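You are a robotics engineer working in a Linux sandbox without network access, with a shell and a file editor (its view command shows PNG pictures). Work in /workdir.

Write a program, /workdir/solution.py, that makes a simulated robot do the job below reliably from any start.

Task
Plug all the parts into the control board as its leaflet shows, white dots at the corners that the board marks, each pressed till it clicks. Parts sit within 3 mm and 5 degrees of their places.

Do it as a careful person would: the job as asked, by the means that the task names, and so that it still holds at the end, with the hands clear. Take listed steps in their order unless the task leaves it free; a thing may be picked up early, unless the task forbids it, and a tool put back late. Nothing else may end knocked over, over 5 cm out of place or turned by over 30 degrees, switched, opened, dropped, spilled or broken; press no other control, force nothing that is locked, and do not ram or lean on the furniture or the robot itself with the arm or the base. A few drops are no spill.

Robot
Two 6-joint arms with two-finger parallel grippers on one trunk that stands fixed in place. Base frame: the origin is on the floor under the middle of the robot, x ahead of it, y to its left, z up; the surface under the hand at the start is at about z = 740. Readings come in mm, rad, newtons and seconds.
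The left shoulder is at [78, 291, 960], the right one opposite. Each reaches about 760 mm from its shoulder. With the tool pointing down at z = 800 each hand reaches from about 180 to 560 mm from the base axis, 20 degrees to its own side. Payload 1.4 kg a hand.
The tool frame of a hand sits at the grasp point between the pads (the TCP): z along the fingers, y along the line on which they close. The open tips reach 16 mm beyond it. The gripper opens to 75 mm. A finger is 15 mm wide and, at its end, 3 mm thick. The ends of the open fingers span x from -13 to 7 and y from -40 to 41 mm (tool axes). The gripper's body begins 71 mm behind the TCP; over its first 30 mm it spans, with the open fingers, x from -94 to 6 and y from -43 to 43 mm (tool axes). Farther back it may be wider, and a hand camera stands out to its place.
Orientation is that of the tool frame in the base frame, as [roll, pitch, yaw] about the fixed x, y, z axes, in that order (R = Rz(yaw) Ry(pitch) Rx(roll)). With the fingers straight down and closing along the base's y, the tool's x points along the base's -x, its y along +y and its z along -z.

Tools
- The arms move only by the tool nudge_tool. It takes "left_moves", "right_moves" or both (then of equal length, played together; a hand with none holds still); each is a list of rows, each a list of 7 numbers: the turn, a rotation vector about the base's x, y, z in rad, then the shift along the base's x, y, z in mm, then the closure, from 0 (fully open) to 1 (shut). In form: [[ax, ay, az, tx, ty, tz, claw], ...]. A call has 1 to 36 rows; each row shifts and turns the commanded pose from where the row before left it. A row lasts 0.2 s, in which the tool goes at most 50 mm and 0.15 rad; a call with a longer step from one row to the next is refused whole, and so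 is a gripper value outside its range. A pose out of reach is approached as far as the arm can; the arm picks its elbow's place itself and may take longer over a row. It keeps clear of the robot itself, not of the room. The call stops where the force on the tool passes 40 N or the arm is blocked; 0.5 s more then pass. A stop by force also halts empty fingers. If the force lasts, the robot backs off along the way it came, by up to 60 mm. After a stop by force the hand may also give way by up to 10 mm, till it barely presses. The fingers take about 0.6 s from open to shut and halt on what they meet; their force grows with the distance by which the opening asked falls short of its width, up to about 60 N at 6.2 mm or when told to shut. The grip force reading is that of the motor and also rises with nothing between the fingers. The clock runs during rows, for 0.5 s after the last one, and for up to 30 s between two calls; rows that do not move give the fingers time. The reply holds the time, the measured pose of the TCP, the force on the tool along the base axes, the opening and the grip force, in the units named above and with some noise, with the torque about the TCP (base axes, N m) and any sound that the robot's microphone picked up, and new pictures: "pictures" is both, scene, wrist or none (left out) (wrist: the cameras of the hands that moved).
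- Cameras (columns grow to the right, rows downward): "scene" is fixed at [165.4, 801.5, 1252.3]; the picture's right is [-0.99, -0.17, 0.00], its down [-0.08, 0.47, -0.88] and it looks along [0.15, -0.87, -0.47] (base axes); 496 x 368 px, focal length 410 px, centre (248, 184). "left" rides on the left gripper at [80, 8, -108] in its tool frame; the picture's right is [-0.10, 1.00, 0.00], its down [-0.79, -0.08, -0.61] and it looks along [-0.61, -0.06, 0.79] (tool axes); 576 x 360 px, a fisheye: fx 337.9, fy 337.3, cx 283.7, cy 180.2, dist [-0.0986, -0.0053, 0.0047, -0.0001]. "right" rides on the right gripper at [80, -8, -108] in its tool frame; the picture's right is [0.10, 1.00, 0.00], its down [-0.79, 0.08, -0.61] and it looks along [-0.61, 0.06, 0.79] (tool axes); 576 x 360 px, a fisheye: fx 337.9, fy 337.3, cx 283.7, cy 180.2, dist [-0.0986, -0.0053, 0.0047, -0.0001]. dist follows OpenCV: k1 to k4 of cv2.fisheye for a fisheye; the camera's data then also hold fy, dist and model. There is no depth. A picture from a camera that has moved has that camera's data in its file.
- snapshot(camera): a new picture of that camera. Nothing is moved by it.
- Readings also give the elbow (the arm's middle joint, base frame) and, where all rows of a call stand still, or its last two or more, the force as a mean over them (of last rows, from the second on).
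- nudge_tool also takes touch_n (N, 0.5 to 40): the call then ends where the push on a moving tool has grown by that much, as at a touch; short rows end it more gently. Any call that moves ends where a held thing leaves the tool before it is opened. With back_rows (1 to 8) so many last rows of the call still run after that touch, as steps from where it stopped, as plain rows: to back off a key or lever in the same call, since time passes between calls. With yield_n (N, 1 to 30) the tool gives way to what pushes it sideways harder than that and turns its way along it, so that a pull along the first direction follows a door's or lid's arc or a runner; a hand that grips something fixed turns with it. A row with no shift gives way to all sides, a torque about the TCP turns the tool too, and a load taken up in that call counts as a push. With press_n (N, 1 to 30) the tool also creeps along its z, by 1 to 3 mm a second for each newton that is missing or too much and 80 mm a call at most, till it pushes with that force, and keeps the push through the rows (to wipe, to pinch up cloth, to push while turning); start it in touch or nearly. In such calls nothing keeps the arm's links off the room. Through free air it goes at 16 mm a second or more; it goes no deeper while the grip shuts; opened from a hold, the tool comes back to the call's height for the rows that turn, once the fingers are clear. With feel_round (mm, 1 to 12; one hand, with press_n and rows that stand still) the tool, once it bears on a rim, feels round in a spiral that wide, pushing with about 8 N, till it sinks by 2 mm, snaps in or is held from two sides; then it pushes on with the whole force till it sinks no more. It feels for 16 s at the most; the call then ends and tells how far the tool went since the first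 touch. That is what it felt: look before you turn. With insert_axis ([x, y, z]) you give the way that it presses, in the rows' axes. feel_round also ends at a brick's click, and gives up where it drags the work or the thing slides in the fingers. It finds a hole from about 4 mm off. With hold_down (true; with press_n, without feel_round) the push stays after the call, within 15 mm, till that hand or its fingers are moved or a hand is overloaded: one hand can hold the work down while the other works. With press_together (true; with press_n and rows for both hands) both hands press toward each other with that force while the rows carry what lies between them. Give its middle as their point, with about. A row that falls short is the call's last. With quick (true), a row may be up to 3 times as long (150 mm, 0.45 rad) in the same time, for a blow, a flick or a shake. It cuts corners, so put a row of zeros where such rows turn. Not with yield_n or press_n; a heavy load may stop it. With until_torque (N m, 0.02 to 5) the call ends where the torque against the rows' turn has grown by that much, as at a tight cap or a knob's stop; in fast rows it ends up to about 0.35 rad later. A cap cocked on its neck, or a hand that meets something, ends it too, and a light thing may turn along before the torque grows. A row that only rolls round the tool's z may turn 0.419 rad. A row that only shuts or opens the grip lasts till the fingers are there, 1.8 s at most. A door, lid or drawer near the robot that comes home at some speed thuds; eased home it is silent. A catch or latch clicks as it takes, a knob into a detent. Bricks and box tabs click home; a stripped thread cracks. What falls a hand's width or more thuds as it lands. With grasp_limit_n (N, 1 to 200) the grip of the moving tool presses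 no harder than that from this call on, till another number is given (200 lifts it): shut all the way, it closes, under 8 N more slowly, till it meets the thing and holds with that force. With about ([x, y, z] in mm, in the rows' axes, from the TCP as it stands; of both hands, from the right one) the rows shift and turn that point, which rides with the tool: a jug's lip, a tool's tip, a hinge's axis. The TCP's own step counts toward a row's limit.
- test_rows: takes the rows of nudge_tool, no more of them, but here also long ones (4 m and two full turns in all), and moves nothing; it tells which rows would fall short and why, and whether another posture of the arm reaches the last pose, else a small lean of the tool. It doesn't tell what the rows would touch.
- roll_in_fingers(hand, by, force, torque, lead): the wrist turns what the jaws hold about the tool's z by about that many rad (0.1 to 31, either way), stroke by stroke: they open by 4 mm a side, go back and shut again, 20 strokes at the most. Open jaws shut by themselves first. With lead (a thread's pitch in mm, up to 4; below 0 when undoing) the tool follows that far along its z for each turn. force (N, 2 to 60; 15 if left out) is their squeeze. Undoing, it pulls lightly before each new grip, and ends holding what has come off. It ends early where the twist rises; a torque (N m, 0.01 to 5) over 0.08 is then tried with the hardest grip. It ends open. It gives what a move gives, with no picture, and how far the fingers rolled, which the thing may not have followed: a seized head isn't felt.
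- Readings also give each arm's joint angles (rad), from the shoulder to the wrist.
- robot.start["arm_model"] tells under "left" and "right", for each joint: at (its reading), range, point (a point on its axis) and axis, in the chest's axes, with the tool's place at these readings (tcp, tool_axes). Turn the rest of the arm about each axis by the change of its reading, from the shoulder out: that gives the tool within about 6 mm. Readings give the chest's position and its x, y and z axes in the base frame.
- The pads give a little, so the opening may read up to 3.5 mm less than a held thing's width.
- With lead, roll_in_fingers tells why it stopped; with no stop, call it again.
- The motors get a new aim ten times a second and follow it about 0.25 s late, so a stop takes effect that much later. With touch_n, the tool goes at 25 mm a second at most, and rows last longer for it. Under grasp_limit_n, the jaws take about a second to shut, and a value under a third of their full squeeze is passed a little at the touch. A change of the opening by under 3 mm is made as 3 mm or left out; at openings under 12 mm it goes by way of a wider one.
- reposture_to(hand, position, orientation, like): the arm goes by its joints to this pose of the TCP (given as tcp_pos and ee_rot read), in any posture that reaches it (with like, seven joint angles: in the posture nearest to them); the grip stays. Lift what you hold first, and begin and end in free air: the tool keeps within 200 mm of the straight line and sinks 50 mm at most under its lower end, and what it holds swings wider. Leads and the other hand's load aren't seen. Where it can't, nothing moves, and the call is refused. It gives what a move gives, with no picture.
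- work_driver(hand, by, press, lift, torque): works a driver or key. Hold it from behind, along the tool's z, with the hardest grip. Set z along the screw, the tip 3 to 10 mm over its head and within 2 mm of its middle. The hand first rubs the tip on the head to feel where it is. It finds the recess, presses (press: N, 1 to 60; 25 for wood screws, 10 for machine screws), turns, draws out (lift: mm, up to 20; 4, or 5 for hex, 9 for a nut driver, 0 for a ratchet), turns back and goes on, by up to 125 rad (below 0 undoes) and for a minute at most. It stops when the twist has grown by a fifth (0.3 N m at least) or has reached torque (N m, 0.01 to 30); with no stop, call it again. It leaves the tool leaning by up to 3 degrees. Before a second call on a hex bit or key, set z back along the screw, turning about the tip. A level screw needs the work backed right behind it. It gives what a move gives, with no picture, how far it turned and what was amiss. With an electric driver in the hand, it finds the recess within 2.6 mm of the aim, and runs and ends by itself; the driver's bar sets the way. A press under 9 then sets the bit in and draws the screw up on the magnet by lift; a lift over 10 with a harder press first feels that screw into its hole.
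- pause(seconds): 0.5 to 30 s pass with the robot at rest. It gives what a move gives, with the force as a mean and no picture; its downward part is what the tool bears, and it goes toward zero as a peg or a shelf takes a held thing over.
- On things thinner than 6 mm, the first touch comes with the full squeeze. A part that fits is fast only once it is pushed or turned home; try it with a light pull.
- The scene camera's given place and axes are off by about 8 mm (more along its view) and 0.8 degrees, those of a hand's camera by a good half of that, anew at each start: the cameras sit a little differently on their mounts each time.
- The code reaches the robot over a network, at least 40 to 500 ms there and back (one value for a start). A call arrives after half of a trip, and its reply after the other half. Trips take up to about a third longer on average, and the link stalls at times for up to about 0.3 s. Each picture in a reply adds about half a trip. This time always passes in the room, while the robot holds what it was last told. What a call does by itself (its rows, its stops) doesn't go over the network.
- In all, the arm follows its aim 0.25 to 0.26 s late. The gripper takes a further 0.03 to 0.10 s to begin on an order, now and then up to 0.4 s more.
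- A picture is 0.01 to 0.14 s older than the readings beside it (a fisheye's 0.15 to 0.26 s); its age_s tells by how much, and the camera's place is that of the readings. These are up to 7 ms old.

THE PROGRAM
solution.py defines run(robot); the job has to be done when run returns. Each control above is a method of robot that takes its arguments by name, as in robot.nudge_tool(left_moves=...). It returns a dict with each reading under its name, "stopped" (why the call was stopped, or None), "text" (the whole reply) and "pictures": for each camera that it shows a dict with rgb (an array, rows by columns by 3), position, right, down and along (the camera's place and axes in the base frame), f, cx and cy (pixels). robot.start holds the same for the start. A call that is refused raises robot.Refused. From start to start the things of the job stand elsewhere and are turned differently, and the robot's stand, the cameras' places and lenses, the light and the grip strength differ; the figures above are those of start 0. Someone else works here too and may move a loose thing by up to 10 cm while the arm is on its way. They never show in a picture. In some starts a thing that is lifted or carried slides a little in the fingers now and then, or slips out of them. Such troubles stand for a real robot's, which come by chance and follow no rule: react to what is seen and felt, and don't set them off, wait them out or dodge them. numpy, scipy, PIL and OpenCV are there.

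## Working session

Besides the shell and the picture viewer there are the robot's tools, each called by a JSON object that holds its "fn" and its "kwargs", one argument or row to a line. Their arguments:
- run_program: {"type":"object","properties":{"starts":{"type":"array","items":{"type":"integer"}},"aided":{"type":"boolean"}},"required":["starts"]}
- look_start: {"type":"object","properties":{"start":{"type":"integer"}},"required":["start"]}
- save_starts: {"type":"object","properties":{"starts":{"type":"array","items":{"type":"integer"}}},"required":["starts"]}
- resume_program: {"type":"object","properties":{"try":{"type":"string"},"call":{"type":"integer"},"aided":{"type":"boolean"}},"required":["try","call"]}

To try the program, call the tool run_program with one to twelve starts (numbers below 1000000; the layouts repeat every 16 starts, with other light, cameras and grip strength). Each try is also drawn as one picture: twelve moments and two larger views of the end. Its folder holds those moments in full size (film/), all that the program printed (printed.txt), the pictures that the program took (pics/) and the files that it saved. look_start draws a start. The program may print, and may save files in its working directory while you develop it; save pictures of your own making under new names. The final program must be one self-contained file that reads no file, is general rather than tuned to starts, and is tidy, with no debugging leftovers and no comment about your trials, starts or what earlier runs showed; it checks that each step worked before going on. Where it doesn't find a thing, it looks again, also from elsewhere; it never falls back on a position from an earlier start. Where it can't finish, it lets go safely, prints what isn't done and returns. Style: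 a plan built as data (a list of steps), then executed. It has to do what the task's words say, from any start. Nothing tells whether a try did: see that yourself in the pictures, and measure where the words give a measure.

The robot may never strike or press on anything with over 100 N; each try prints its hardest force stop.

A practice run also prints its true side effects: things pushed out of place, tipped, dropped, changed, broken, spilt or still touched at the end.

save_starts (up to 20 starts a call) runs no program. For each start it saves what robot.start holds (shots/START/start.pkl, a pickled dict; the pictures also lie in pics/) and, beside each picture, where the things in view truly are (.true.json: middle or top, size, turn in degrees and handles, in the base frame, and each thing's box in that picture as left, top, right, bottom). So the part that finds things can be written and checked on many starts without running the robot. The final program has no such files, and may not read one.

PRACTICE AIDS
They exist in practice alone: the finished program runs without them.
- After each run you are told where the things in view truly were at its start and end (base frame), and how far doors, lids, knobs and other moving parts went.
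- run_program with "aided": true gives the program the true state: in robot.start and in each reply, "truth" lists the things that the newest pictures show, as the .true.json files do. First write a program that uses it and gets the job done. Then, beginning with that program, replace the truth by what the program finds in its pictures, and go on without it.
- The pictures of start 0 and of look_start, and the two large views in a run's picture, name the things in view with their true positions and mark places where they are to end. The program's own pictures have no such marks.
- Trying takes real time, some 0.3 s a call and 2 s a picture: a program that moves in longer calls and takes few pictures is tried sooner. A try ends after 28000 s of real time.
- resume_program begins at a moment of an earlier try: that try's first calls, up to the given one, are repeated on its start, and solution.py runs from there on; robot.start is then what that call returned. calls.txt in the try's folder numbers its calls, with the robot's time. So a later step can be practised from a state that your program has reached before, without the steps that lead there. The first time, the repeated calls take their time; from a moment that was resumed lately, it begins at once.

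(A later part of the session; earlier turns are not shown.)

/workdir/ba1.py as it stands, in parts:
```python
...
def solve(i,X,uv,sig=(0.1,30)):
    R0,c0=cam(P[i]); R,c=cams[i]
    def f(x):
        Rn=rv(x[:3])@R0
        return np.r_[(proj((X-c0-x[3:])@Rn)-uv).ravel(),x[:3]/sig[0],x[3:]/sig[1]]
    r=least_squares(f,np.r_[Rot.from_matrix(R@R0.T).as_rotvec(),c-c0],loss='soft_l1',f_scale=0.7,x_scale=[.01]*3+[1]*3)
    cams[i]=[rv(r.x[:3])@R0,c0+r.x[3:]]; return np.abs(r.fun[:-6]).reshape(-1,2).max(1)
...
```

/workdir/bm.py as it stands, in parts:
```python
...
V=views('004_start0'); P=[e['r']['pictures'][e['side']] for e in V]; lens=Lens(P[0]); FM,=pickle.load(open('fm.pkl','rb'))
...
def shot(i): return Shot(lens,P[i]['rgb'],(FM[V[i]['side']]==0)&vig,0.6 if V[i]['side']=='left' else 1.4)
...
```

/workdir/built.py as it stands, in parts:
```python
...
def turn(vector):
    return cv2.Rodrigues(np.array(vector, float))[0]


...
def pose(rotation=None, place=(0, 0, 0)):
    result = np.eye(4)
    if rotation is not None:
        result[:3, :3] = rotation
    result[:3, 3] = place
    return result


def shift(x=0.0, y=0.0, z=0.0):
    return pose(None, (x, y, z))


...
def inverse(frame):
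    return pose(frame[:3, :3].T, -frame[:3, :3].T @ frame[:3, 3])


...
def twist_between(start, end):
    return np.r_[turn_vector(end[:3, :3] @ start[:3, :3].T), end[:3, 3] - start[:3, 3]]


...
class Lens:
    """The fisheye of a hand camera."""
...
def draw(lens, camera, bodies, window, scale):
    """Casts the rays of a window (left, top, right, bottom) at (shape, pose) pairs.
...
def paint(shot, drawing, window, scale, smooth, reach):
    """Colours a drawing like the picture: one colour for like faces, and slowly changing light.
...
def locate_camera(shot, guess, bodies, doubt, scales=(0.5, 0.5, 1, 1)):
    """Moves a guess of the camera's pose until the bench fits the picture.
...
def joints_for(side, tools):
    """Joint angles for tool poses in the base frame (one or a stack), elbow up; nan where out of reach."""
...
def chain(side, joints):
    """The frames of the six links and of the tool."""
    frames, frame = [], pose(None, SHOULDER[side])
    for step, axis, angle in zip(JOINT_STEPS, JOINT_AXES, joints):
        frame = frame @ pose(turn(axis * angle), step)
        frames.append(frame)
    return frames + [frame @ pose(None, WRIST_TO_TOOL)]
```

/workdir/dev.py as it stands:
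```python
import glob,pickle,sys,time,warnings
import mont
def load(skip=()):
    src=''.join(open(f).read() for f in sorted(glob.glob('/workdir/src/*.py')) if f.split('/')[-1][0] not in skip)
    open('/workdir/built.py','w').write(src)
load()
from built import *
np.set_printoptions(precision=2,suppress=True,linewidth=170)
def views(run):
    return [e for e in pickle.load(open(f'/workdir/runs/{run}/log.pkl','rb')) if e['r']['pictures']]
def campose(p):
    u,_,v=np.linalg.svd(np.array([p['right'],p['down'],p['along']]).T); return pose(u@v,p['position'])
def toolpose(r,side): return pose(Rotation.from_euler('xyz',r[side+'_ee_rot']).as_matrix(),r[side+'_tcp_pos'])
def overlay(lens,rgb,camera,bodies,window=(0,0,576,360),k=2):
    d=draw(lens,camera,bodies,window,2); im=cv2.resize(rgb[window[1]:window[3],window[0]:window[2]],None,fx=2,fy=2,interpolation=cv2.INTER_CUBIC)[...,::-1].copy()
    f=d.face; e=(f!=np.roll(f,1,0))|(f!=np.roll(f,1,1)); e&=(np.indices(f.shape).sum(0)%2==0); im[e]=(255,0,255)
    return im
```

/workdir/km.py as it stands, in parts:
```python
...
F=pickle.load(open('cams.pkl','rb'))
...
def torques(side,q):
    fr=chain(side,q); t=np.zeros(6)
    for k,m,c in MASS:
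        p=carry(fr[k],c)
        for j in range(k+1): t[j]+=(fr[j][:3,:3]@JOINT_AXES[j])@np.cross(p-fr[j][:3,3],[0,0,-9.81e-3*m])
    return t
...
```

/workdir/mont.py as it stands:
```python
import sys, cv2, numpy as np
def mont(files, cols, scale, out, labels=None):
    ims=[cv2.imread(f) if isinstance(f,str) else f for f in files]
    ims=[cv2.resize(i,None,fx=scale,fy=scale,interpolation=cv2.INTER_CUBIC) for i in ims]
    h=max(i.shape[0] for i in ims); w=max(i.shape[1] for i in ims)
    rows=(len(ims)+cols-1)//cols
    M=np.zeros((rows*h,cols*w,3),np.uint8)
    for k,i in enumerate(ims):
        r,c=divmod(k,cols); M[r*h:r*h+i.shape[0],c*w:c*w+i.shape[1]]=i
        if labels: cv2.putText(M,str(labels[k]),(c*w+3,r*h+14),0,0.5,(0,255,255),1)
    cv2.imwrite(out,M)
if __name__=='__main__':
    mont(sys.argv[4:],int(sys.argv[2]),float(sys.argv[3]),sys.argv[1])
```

```bash
cd /workdir; cat > km2.py <<'E'
from km import *
def jq(r,side):
    a=r[side+'_joint angles']; s=SIDE[side]; return np.array([-s*a[0],a[1],a[3],a[4],s*(a[5]-np.pi/2),-s*a[6]])
def feats(side,q,cam,dirs):
    fr=chain(side,q); T=torques(side,q); p=cam[:3,3]
    tw=lambda w,o:np.r_[w*DEG,np.cross(w*DEG,p-o)]
    J=np.array([tw(fr[j][:3,:3]@JOINT_AXES[j],fr[j][:3,3]) for j in range(6)])
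    tr=lambda R:np.c_[np.zeros((3,3)),R.T]
    f=dict(o=(J,2),m=(np.r_[[tw(w,p) for w in cam[:3,:3].T],tr(cam[:3,:3])*7],.6),c=(J*(T/np.array([1,5,4,1,1,.3]))[:,None],1),
      B=(np.r_[[tw(w,SHOULDER[side]) for w in np.eye(3)],tr(np.eye(3))*5],1),b=(J*np.tanh(T/0.1)[:,None],.5),d=(J*dirs[:,None],.2),g=(J*(q-[0,.9,1.2,.9,0,0])[:,None],1),
      s=(np.r_[J*np.sin(2*q)[:,None],J*np.cos(2*q)[:,None]],.5),S=(np.r_[J*np.sin(q)[:,None],J*np.cos(q)[:,None]],1),l=(np.concatenate([tr(fr[j][:3,:3]) for j in range(5)]),1.5),
      t=(np.array([tw(w,fr[j][:3,3]) for j in range(5) for w in fr[j][:3,:3].T]),.3))
    return f
W=np.array([1/DEG*4]*3+[1]*3)
for side in('left','right'):
    I=[i for i in range(1,99) if V[i]['side']==side and F[i][2]>0.57]
    Q={i:jq(V[i]['r'],side) for i in range(99) if V[i]['side']==side}
    FT=[feats(side,Q[i],campose(P[i]),np.sign(Q[i]-Q.get(i-1,Q[i]))) for i in I]
    for use in ('omB','omBc','omBcb','omBcd','omBcg','omBcs','omBcS','omBcl','omBct','omBcbd','omBcbdg','omBcbdl','omBcbdt','omBcbdgsSlt'):
        A=np.array([np.concatenate([f[k][0]*f[k][1] for k in use]).T*W[:,None] for f in FT])
        y=np.array([twist_between(campose(P[i]),shift(415,30,748)@F[i][0])*W for i in I])
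        if use=='omB':
            # remove second-order part through a nonlinear base fit
            def base(x,i):
                q=Q[i]; c=pose(None,SHOULDER[side])@pose(turn(x[12:15]*DEG),x[15:]*5)@pose(None,-SHOULDER[side])@chain(side,q+x[:6]*2*DEG)[-1]@inverse(chain(side,q)[-1])@campose(P[i])@pose(turn(x[6:9]*.6*DEG),x[9:12]*4.2)
                return twist_between(c,shift(415,30,748)@F[i][0])*W
            r=least_squares(lambda x:np.r_[np.ravel([base(x,i) for i in I]),x*.5],np.zeros(18)); y2=r.fun[:-18].reshape(-1,6)+A@r.x
        y=y2; n=A.shape[2]; Af=A.reshape(-1,n); Hh=Af.T@Af+np.eye(n)*.25; x=np.linalg.solve(Hh,Af.T@y.ravel()); Hi=np.linalg.inv(Hh)
        e=np.array([np.linalg.solve(np.eye(6)-a@Hi@a.T,yy-a@x) for a,yy in zip(A,y)])
        print(side,len(I),'%-12s'%use,'LOO deg',np.sqrt((e[:,:3]**2).mean(0))/4,'mm',np.sqrt((e[:,3:]**2).mean(0)))
        if use in('omBcbd','omBcbdgsSlt'):
            j=0
            for k in use: m=len(FT[0][k][0]); print('   ',k,x[j:j+m]*FT[0][k][1]); j+=m
E
python3 km2.py
```

```text
left 44 omB          LOO deg [0.23 0.23 0.25] mm [0.7  1.04 0.56]
left 44 omBc         LOO deg [0.17 0.17 0.24] mm [0.66 0.99 0.58]
left 44 omBcb        LOO deg [0.16 0.17 0.24] mm [0.66 1.   0.59]
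left 44 omBcd        LOO deg [0.18 0.17 0.18] mm [0.61 0.74 0.56]
left 44 omBcg        LOO deg [0.17 0.18 0.24] mm [0.67 0.99 0.61]
left 44 omBcs        LOO deg [0.17 0.18 0.25] mm [0.63 0.98 0.57]
left 44 omBcS        LOO deg [0.17 0.18 0.25] mm [0.64 0.98 0.59]
left 44 omBcl        LOO deg [0.17 0.17 0.24] mm [0.65 0.94 0.57]
left 44 omBct        LOO deg [0.17 0.17 0.24] mm [0.65 0.99 0.61]
left 44 omBcbd       LOO deg [0.17 0.17 0.18] mm [0.6  0.75 0.58]
    o [-0.52  1.2  -0.27 -3.71  1.35  0.88]
    m [-0.76 -0.17 -0.19  0.22  0.3  -1.04]
    B [-0.38 -1.26 -0.13 -3.06  0.38  1.01]
    c [ 0.    0.12  0.11  0.28  0.02 -0.  ]
    b [ 0.    0.08 -0.02  0.05  0.2  -0.  ]
    d [-0.13 -0.01 -0.01 -0.03 -0.06 -0.13]
left 44 omBcbdg      LOO deg [0.17 0.18 0.18] mm [0.59 0.71 0.62]
left 44 omBcbdl      LOO deg [0.17 0.17 0.18] mm [0.58 0.7  0.6 ]
left 44 omBcbdt      LOO deg [0.18 0.17 0.18] mm [0.61 0.75 0.59]
left 44 omBcbdgsSlt  LOO deg [0.18 0.18 0.2 ] mm [0.55 0.73 0.63]
    o [-0.72  0.01  0.14 -3.48  1.07  0.71]
    m [-0.78 -0.15 -0.22  0.24  0.14 -0.84]
    B [-0.36 -1.3  -0.18 -3.56  0.42  0.82]
    c [ 0.    0.43  0.1   0.18 -0.08 -0.  ]
    b [ 0.    0.    0.01  0.06  0.19 -0.  ]
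    d [-0.12 -0.02 -0.04 -0.07 -0.06 -0.15]
    g [-0.23 -0.27  0.04 -0.54 -0.09 -0.1 ]
    s [-0.03  0.23  0.07  0.24  0.01 -0.08  0.16  0.07  0.2  -0.43 -0.01 -0.01]
    S [-0.14 -0.02 -0.23 -0.42 -0.06  0.22 -0.11  0.31  0.02 -0.06  0.23  0.1 ]
    l [ 1.1   0.26  0.37 -0.02  0.26  0.23  0.11  0.26  1.49 -0.3   0.26 -1.72 -0.3  -0.45 -0.72]
    t [-0.1  -0.01 -0.02 -0.05  0.   -0.02 -0.11  0.    0.04 -0.04 -0.08  0.11 -0.02  0.01  0.02]
right 50 omB          LOO deg [0.35 0.48 0.29] mm [2.08 1.93 2.32]
right 50 omBc         LOO deg [0.35 0.5  0.3 ] mm [2.07 1.8  2.34]
right 50 omBcb        LOO deg [0.36 0.53 0.3 ] mm [2.11 1.82 2.35]
right 50 omBcd        LOO deg [0.33 0.49 0.25] mm [2.13 1.43 2.35]
right 50 omBcg        LOO deg [0.35 0.51 0.32] mm [1.97 1.69 2.4 ]
right 50 omBcs        LOO deg [0.37 0.57 0.34] mm [2.03 1.75 2.49]
right 50 omBcS        LOO deg [0.37 0.57 0.33] mm [2.02 1.7  2.42]
right 50 omBcl        LOO deg [0.34 0.51 0.3 ] mm [1.89 1.62 2.37]
right 50 omBct        LOO deg [0.37 0.49 0.3 ] mm [2.12 1.76 2.32]
right 50 omBcbd       LOO deg [0.35 0.51 0.25] mm [2.17 1.44 2.37]
    o [-0.27 -1.69  1.2   6.65  0.3  -1.1 ]
    m [-0.5   0.28 -0.09  0.41  0.39  0.81]
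    B [-0.07 -0.66 -0.07  4.01  0.24 -2.69]
    c [ 0.    0.87 -1.51  0.74 -0.26 -0.  ]
    b [ 0.   -0.11  0.08 -0.12  0.16 -0.  ]
    d [-0.16 -0.11 -0.06 -0.1  -0.06 -0.13]
right 50 omBcbdg      LOO deg [0.35 0.52 0.27] mm [2.15 1.37 2.41]
right 50 omBcbdl      LOO deg [0.34 0.51 0.25] mm [2.03 1.29 2.39]
right 50 omBcbdt      LOO deg [0.37 0.51 0.26] mm [2.21 1.41 2.34]
right 50 omBcbdgsSlt  LOO deg [0.36 0.52 0.29] mm [2.05 1.11 2.54]
    o [ 0.37  3.41  2.32  5.36  0.33 -2.07]
    m [-0.46  0.38 -0.16  0.34  0.38  0.86]
    B [ 0.01 -0.48  0.09  4.87  0.82 -0.68]
    c [ 0.   -1.21  1.42  0.64 -0.62 -0.  ]
    b [ 0.    0.21  0.14  0.17  0.18 -0.  ]
    d [-0.15 -0.14 -0.03 -0.11 -0.05 -0.12]
    g [ 0.4   1.77 -1.39  1.86  0.   -0.47]
    s [-0.33  0.08 -1.41 -0.61 -0.06 -0.38 -0.02  0.28 -1.19  0.84 -0.11 -0.43]
    S [ 0.03  1.09 -5.36  0.45 -0.03  1.11 -0.32 -0.76  0.13 -0.98 -0.05  1.23]
    l [-1.94 -0.79 -0.31  0.13 -0.79 -3.22  0.66 -0.79 -4.32 -0.42 -0.79 -0.3  -0.42  3.39  0.32]
    t [-0.04  0.08  0.01  0.36  0.08 -0.32  0.08  0.05  0.    0.03  0.12  0.19 -0.01  0.46 -0.05]
```

```bash
cd /workdir; sed -i "s/    for use in ('omB','omBc',.*/    for use in ('omB','omBcd'):/; s/        if use in('omBcbd'.*/        if use=='omBcd':\n            for i,ee in zip(I,e):\n                if np.abs(ee).max()>2: print(i,ee,round(F[i][2],2),np.sqrt(np.diag(np.linalg.inv(F[i][1])))*W)/" km2.py; python3 km2.py | grep -v '^    '
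cat > foc.py <<'E'
from km import *
from fitlib import *
import copy
# lens check: agreement and residual against focal length and softness
for I in ([2,3,7,9,18,22],[56,60,62,64,68,71]):
  for df in (-.02,-.01,0,.01,.02):
    L=Lens({**P[0],'f':337.9*(1+df),'fy':337.3*(1+df)}); a=[]
    for i in I:
        s=shot(i); s.lens=L; c,H,ag=locate_camera(s,F[i][0],[BENCH],(3,10),(1,)*6)
        im,m,t=paint(s,draw(L,c,[BENCH],s.whole,1),s.whole,1,.8,8); a.append((ag,t.mean()))
    print(df,np.round(np.mean(a,0)*100,2))
  for so in (.3,.6,.9,1.2,1.5,1.8):
    a=[]
    for i in I:
        s=shot(i); s.softness=so; im,m,t=paint(s,draw(lens,F[i][0],[BENCH],s.whole,1),s.whole,1,.8,8); k=cv2.erode(s.clear,np.ones((11,11)))*(t>0); a.append((t*k).sum()/k.sum())
    print('soft',so,np.mean(a))
E
python3 foc.py
```

```text
left 44 omB          LOO deg [0.23 0.23 0.25] mm [0.7  1.04 0.56]
left 44 omBcd        LOO deg [0.18 0.17 0.18] mm [0.61 0.74 0.56]
34 [-0.67 -0.77 -0.84 -1.37  2.18 -1.46] 0.63 [0.19 0.18 0.16 0.18 0.22 0.19]
36 [-3.63 -0.53 -3.82 -0.72  2.97 -1.81] 0.67 [0.16 0.15 0.15 0.11 0.2  0.14]
right 50 omB          LOO deg [0.35 0.48 0.29] mm [2.08 1.93 2.32]
right 50 omBcd        LOO deg [0.33 0.49 0.25] mm [2.13 1.43 2.35]
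50 [ 1.18  1.27  1.65 -0.58 -2.16 -1.03] 0.79 [0.06 0.09 0.08 0.06 0.1  0.08]
54 [ 2.25  0.95 -0.12  0.56  0.82  2.27] 0.72 [0.13 0.08 0.08 0.09 0.13 0.06]
56 [ 1.9  -0.7   0.47 -0.9  -2.02  0.88] 0.8 [0.06 0.11 0.04 0.1  0.07 0.07]
67 [-0.71  2.28  2.39 -1.89 -1.28 -1.71] 0.77 [0.09 0.1  0.09 0.1  0.12 0.11]
80 [-1.36  0.53  0.14  3.16  2.    0.05] 0.81 [0.12 0.11 0.07 0.15 0.15 0.09]
83 [ 2.4  -1.13 -0.22 -0.17 -2.46 -1.46] 0.78 [0.21 0.13 0.07 0.16 0.22 0.07]
87 [ 1.3  -1.   -0.29  0.1  -0.43  2.11] 0.63 [0.15 0.22 0.17 0.2  0.19 0.15]
90 [ -5.72  11.2   -0.26 -11.95  -4.55 -14.77] 0.72 [0.13 0.11 0.13 0.13 0.1  0.08]
91 [ 0.35 -2.23 -0.58 -0.68 -0.27 -0.4 ] 0.71 [0.11 0.11 0.11 0.06 0.1  0.07]
92 [ 0.36 -0.16 -1.19  0.96  2.86  1.31] 0.74 [0.18 0.1  0.11 0.11 0.15 0.09]
93 [-0.12 -0.6   1.59 -0.69  2.84 -0.64] 0.74 [0.09 0.09 0.08 0.07 0.09 0.1 ]
94 [ 0.92 -1.   -1.29  0.52  2.85  1.09] 0.7 [0.24 0.22 0.21 0.13 0.23 0.15]
95 [-1.22  2.09  1.08 -0.54 -1.99  1.73] 0.76 [0.07 0.12 0.08 0.1  0.09 0.08]
96 [-0.76 -2.31 -0.72 -1.86 -0.02  1.6 ] 0.67 [0.09 0.15 0.09 0.14 0.1  0.1 ]
97 [-0.9  -1.99 -0.77 -4.14 -0.43  2.45] 0.71 [0.09 0.12 0.08 0.12 0.07 0.1 ]
98 [-1.71 -0.9  -4.87  4.7   3.    1.11] 0.63 [0.18 0.23 0.21 0.18 0.2  0.16]
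-0.02 [74.97 40.01]
-0.01 [77.06 40.85]
0 [77.47 41.28]
0.01 [76.04 40.85]
0.02 [73.08 40.07]
soft 0.3 0.71984094
soft 0.6 0.7243295
soft 0.9 0.72348195
soft 1.2 0.7183401
soft 1.5 0.7100732
soft 1.8 0.7002764
-0.02 [76.8  45.44]
-0.01 [78.34 46.17]
0 [78.57 46.49]
0.01 [77.61 46.27]
0.02 [75.89 45.79]
soft 0.3 0.7300101
soft 0.6 0.73851585
soft 0.9 0.7450653
soft 1.2 0.74817824
soft 1.5 0.7466164
soft 1.8 0.7413654
```

```bash
cd /workdir; cat > t.py <<'E'
from km import *
for i in (36,89,90,97,98):
    r=V[i]['r'];s=V[i]['side']; print(i,len(V[i]['rows']),round(r['time_s']-V[i-1]['r']['time_s'],1),r[s+'_tcp_pos'],r[s+'_joint angles'],r[s+'_wrist_force'],r[s+'_ft_torque'],P[i]['age_s'],np.degrees(joints_for(s,pose(V[i]['cR'],V[i]['cp']))-joints_for(s,toolpose(r,s))))
mont.mont([overlay(lens,P[i]['rgb'],F[i][0],[BENCH]) for i in (90,98)],2,.8,'v/a.png')
E
python3 t.py
```

```text
36 16 3.9 [441.5, 304.3, 820.1] [-0.033, 0.504, 0.0, 1.836, 0.562, 1.595, 0.29] [-2.2, 0.0, -0.4] [-0.03, 0.01, -0.02] 0.213 [ 0.54  1.64 -2.17  0.36  0.86 -0.39]
89 5 1.8 [402.4, -222.8, 809.9] [0.326, 0.297, 0.0, 2.255, 0.187, 1.977, 0.81] [2.3, 1.0, -0.5] [-0.04, 0.0, -0.01] 0.211 [-0.34 -1.51  0.26 -0.41  0.26 -0.44]
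90 10 2.7 [523.9, -114.3, 817.7] [0.407, 1.11, 0.0, 0.757, 1.361, 1.894, 1.873] [-4.5, -2.1, 0.5] [-0.01, -0.08, 0.03] 0.209 [ 0.34  2.56 -4.52  3.46  0.08  0.71]
97 7 2.1 [558.6, -75.2, 827.5] [0.374, 1.091, 0.0, 0.777, 0.993, 1.206, -0.89] [-2.8, -0.9, 0.9] [0.02, 0.03, -0.04] 0.21 [ 0.14  1.15 -1.    0.9  -0.31 -0.7 ]
98 16 3.9 [549.7, -87.7, 818.9] [0.487, 0.892, 0.0, 1.223, 0.625, 2.012, 0.846] [-3.3, -1.6, 0.1] [0.04, -0.05, 0.07] 0.211 [ 0.28  1.13 -1.01  0.8  -1.34  0.31]
```

View /workdir/v/a.png

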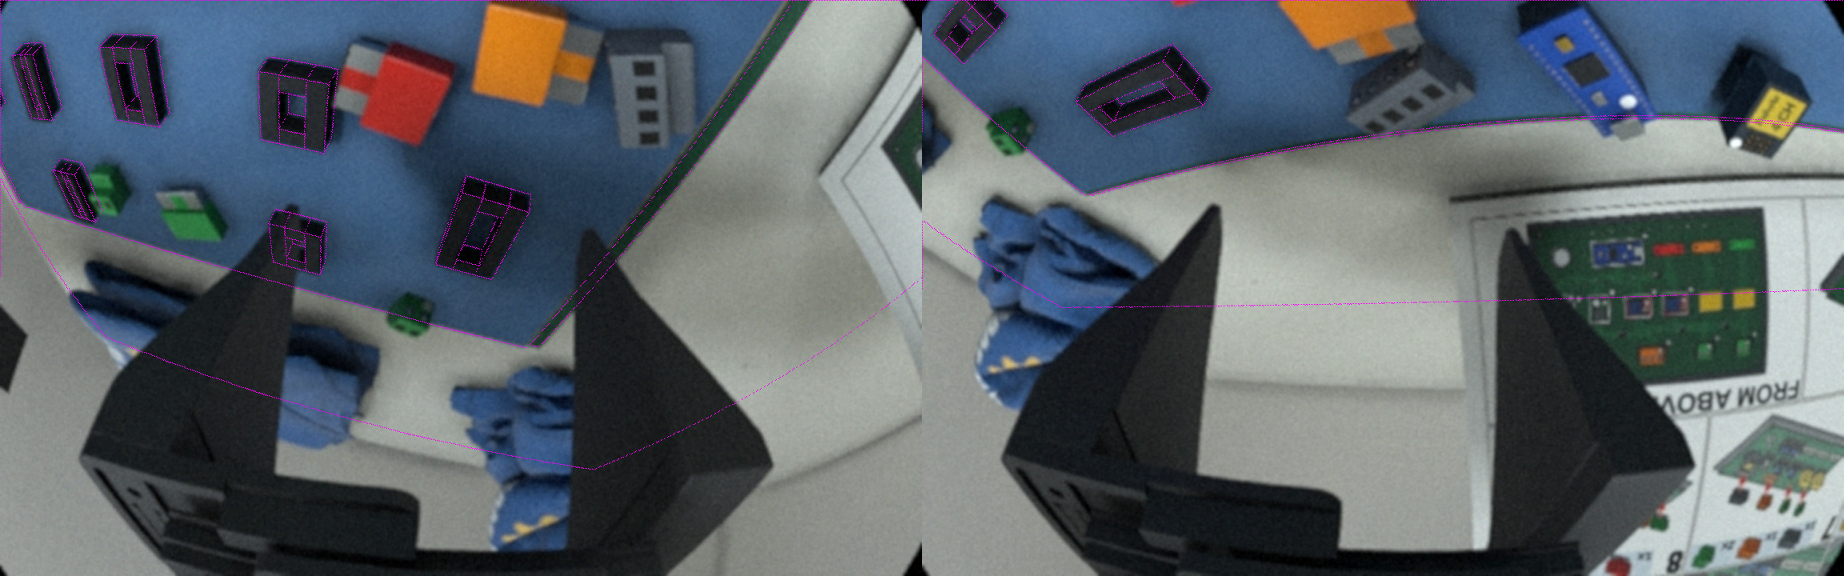

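```bash
cd /workdir; python3 - <<'E'
s=open('km2.py').read()
s=s.replace("for i in I]\n    for use in ('omB','omBcd'):","""for i in I]
    for f,i in zip(FT,I):
        e_=np.degrees(joints_for(side,pose(V[i]['cR'],V[i]['cp']))-joints_for(side,toolpose(V[i]['r'],side))); f['e']=(f['o'][0]*np.nan_to_num(e_)[:,None],.5); f['ee']=e_
    for use in ('omB','omBcd','omBce','omBcde'):""").replace("F[i][2]>0.57]","F[i][2]>0.57 and i!=90]")
s=s.replace("if use=='omBcd':","if use=='omBcde':").replace("print(i,ee,round(F[i][2],2),np.sqrt(np.diag(np.linalg.inv(F[i][1])))*W)","print(i,ee,FT[I.index(i)]['ee'],len(V[i]['rows']),V[i]['r'][side+'_joint angles'])")
open('km2.py','w').write(s)
E
python3 km2.py
```

```text
left 44 omB          LOO deg [0.23 0.23 0.25] mm [0.7  1.04 0.56]
left 44 omBcd        LOO deg [0.18 0.17 0.18] mm [0.61 0.74 0.56]
left 44 omBce        LOO deg [0.16 0.16 0.16] mm [0.63 0.9  0.56]
left 44 omBcde       LOO deg [0.18 0.16 0.17] mm [0.63 0.77 0.58]
34 [-0.73 -0.82 -0.84 -1.35  2.14 -1.25] [ 0.04 -0.95 -1.91  0.51  0.91 -0.39] 10 [0.162, 0.607, 0.0, 1.511, 1.021, 1.88, 1.082]
36 [-3.45 -0.49 -3.71 -0.58  3.05 -1.82] [ 0.54  1.64 -2.17  0.36  0.86 -0.39] 16 [-0.033, 0.504, 0.0, 1.836, 0.562, 1.595, 0.29]
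    o [-0.49  1.34 -0.42 -3.77  1.36  0.89]
    m [-0.75 -0.13 -0.18  0.23  0.28 -1.03]
    B [-0.32 -1.14 -0.12 -3.07  0.4   1.18]
    c [ 0.    0.06  0.22  0.33  0.5  -0.  ]
    d [-0.09  0.01  0.03  0.04  0.1  -0.13]
    e [-0.18 -0.03 -0.05 -0.11 -0.3  -0.01]
right 49 omB          LOO deg [0.27 0.27 0.3 ] mm [1.43 1.59 1.03]
right 49 omBcd        LOO deg [0.19 0.23 0.25] mm [1.29 1.18 0.86]
right 49 omBce        LOO deg [0.23 0.24 0.22] mm [1.26 1.17 0.8 ]
right 49 omBcde       LOO deg [0.21 0.23 0.24] mm [1.3  1.16 0.82]
56 [ 1.15  0.51  0.47 -1.34 -2.89 -0.67] [ 0.08  1.46 -1.84  1.29  1.    0.34] 11 [0.593, 1.073, 0.0, 0.846, 1.276, 1.182, 0.731]
80 [-1.14  0.97 -0.09  2.7   1.41  0.06] [-0.08  0.63 -0.49  0.43  0.69  0.38] 6 [0.585, 0.707, 0.0, 1.241, 1.148, 1.67, -0.913]
83 [ 2.53 -0.44 -0.27 -0.44 -2.53 -2.04] [ 0.02 -2.21  0.77 -0.81 -0.58 -1.03] 20 [0.511, 0.799, 0.0, 1.391, 1.098, 1.915, -0.941]
84 [ 0.63 -0.62  0.24 -1.68 -1.24 -2.02] [-0.33 -1.82 -0.09  0.04 -0.08  0.67] 17 [0.496, 0.97, 0.0, 0.918, 1.36, 1.794, 0.846]
92 [-0.65  0.95 -1.05 -0.95  2.19  0.81] [-0.26 -1.43 -0.34  1.74  0.14  0.7 ] 11 [0.251, 0.309, 0.0, 2.155, 0.648, 1.878, 1.548]
93 [ 0.11 -1.62  0.66 -0.09  2.3  -1.17] [-0.54 -1.55  0.25 -0.18  0.47 -0.59] 17 [0.295, 0.098, 0.0, 2.515, -0.021, 1.463, -0.239]
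94 [ 0.03 -0.46 -1.61  1.01  2.2   0.72] [-0.34  1.   -1.24  1.27 -1.18  0.77] 12 [0.134, 0.644, 0.0, 1.653, 0.44, 1.854, 0.651]
97 [-0.66 -0.84 -0.77 -5.29 -0.86  0.6 ] [ 0.14  1.15 -1.    0.9  -0.31 -0.7 ] 7 [0.374, 1.091, 0.0, 0.777, 0.993, 1.206, -0.89]
98 [-3.17 -0.45 -5.3   4.59  3.04 -0.61] [ 0.28  1.13 -1.01  0.8  -1.34  0.31] 16 [0.487, 0.892, 0.0, 1.223, 0.625, 2.012, 0.846]
    o [-0.25 -0.58 -0.03  5.47  0.37 -0.98]
    m [-0.4   0.34 -0.12  0.42  0.33  0.81]
    B [-0.16 -0.7  -0.06  4.25  0.23 -1.67]
    c [ 0.    0.36  0.1   0.47  0.51 -0.  ]
    d [-0.07 -0.1  -0.09 -0.1   0.02 -0.14]
    e [-0.35 -0.06 -0.03 -0.03 -0.14  0.  ]
```

```bash
cd /workdir; ls; wc -l src/*; cat dev.py; cat base0.py
```

```text
ba1.pkl
ba1.py
ba2.pkl
base0.py
bm.py
bm2.pkl
bm2.py
built.py
cams.pkl
dev.py
fitlib.py
fm.pkl
foc.py
geo.py
kin.py
kin0.py
km.py
km2.py
mont.py
pics
reg.pkl
reg.py
runs
s2.py
shots
solution.py
src
start0
sweep.py
t.py
v
   64 src/a_head.py
   29 src/b_shapes.py
   59 src/c_model.py
   98 src/d_render.py
  143 src/e_compare.py
   45 src/f_kin.py
  438 total
import glob,pickle,sys,time,warnings
import mont
def load(skip=()):
    src=''.join(open(f).read() for f in sorted(glob.glob('/workdir/src/*.py')) if f.split('/')[-1][0] not in skip)
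    open('/workdir/built.py','w').write(src)
load()
from built import *
np.set_printoptions(precision=2,suppress=True,linewidth=170)
def views(run):
    return [e for e in pickle.load(open(f'/workdir/runs/{run}/log.pkl','rb')) if e['r']['pictures']]
def campose(p):
    u,_,v=np.linalg.svd(np.array([p['right'],p['down'],p['along']]).T); return pose(u@v,p['position'])
def toolpose(r,side): return pose(Rotation.from_euler('xyz',r[side+'_ee_rot']).as_matrix(),r[side+'_tcp_pos'])
def overlay(lens,rgb,camera,bodies,window=(0,0,576,360),k=2):
    d=draw(lens,camera,bodies,window,2); im=cv2.resize(rgb[window[1]:window[3],window[0]:window[2]],None,fx=2,fy=2,interpolation=cv2.INTER_CUBIC)[...,::-1].copy()
    f=d.face; e=(f!=np.roll(f,1,0))|(f!=np.roll(f,1,1)); e&=(np.indices(f.shape).sum(0)%2==0); im[e]=(255,0,255)
    return im
import numpy as np
from scipy.spatial.transform import Rotation as Rot
DOWN=np.diag([-1.,1,-1])
def rv(v): return Rot.from_rotvec(v).as_matrix()
def Rz(a): return rv([0,0,np.radians(a)])
def Ry(a): return rv([0,np.radians(a),0])
def Rx(a): return rv([np.radians(a),0,0])
LO=np.array([-2.583,-1.536,0.035,-1.536,-1.536,-2.059]);HI=np.array([3.019,2.059,3.054,1.536,1.536,2.059])
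def ik(side,p,R):
    """q: yaw(ccw), shoulder, elbow, wrist pitch, wrist yaw, roll"""
    W=np.array(p)-R@[44,0,166.3]-[60,300*side,960]
    a=np.arctan2(W[1],W[0]); Q=rv([0,0,-a])@R; z=Q[:,2]
    b=np.arcsin(np.clip(z[1],-1,1)); th=np.arctan2(z[0],z[2])%(2*np.pi)
    r=np.hypot(W[0],W[1])-20-74*np.sin(th); h=W[2]-74*np.cos(th)
    L1,L2=264,np.hypot(60,245); c=(r*r+h*h-L1*L1-L2*L2)/(2*L1*L2)
    if abs(c)>1: return None
    e=np.arccos(c); s=np.arctan2(r,h)-np.arctan2(L2*np.sin(e),L1+L2*np.cos(e))
    e+=np.arctan2(60,245)
    M=(rv([0,th,0])@rv([-b,0,0])).T@Q
    return np.array([a,s,e,th-s-e,b,np.arctan2(M[1,0],M[0,0])])
def margin(side,p,R):
    q=ik(side,p,R)
    if q is None: return -1
    return min((q-LO).min(),(HI-q).min(),q[2]-0.24-0.15)
import pickle,time
class Arm:
    def __init__(s,robot,side,log):
        s.r=robot; s.side=side; s.sg=1 if side=='left' else -1; s.last=robot.start; s.claw=0.0; s.log=log
        s.p,s.R=s.meas()
    def meas(s):
        return np.array(s.last[s.side+'_tcp_pos']),Rot.from_euler('xyz',s.last[s.side+'_ee_rot']).as_matrix()
    def rows(s,rows,**k):
        s.last=s.r.nudge_tool(**{s.side+'_moves':[[float(x) for x in r] for r in rows]},**k)
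        for r in rows: s.p=s.p+r[3:6]; s.R=rv(r[:3])@s.R
        s.log.append(dict(side=s.side,cp=s.p,cR=s.R,rows=rows,k=k,r=s.last))
        for key in s.last:
            if 'reach' in key or 'short' in key: print('!!',key,s.last[key])
        if s.last['stopped']: print('stopped',s.last['stopped'])
        return s.last
    def path(s,p,R,step=40):
        d=np.array(p)-s.p; w=Rot.from_matrix(R@s.R.T).as_rotvec()
        n=int(max(1,np.ceil(np.linalg.norm(d)/step),np.ceil(np.linalg.norm(w)/0.14)))
        return n,d/n,w/n
    def ok(s,p,R):
        n,d,w=s.path(p,R)
        return n<33 and all(margin(s.sg,s.p+d*i,rv(w*i)@s.R)>0.06 for i in range(1,n+1))
    def go(s,p,R,step=40,still=2,**k):
        n,d,w=s.path(p,R,step)
        return s.rows([list(w)+list(d)+[s.claw]]*n+[[0]*6+[s.claw]]*still,**k)
```

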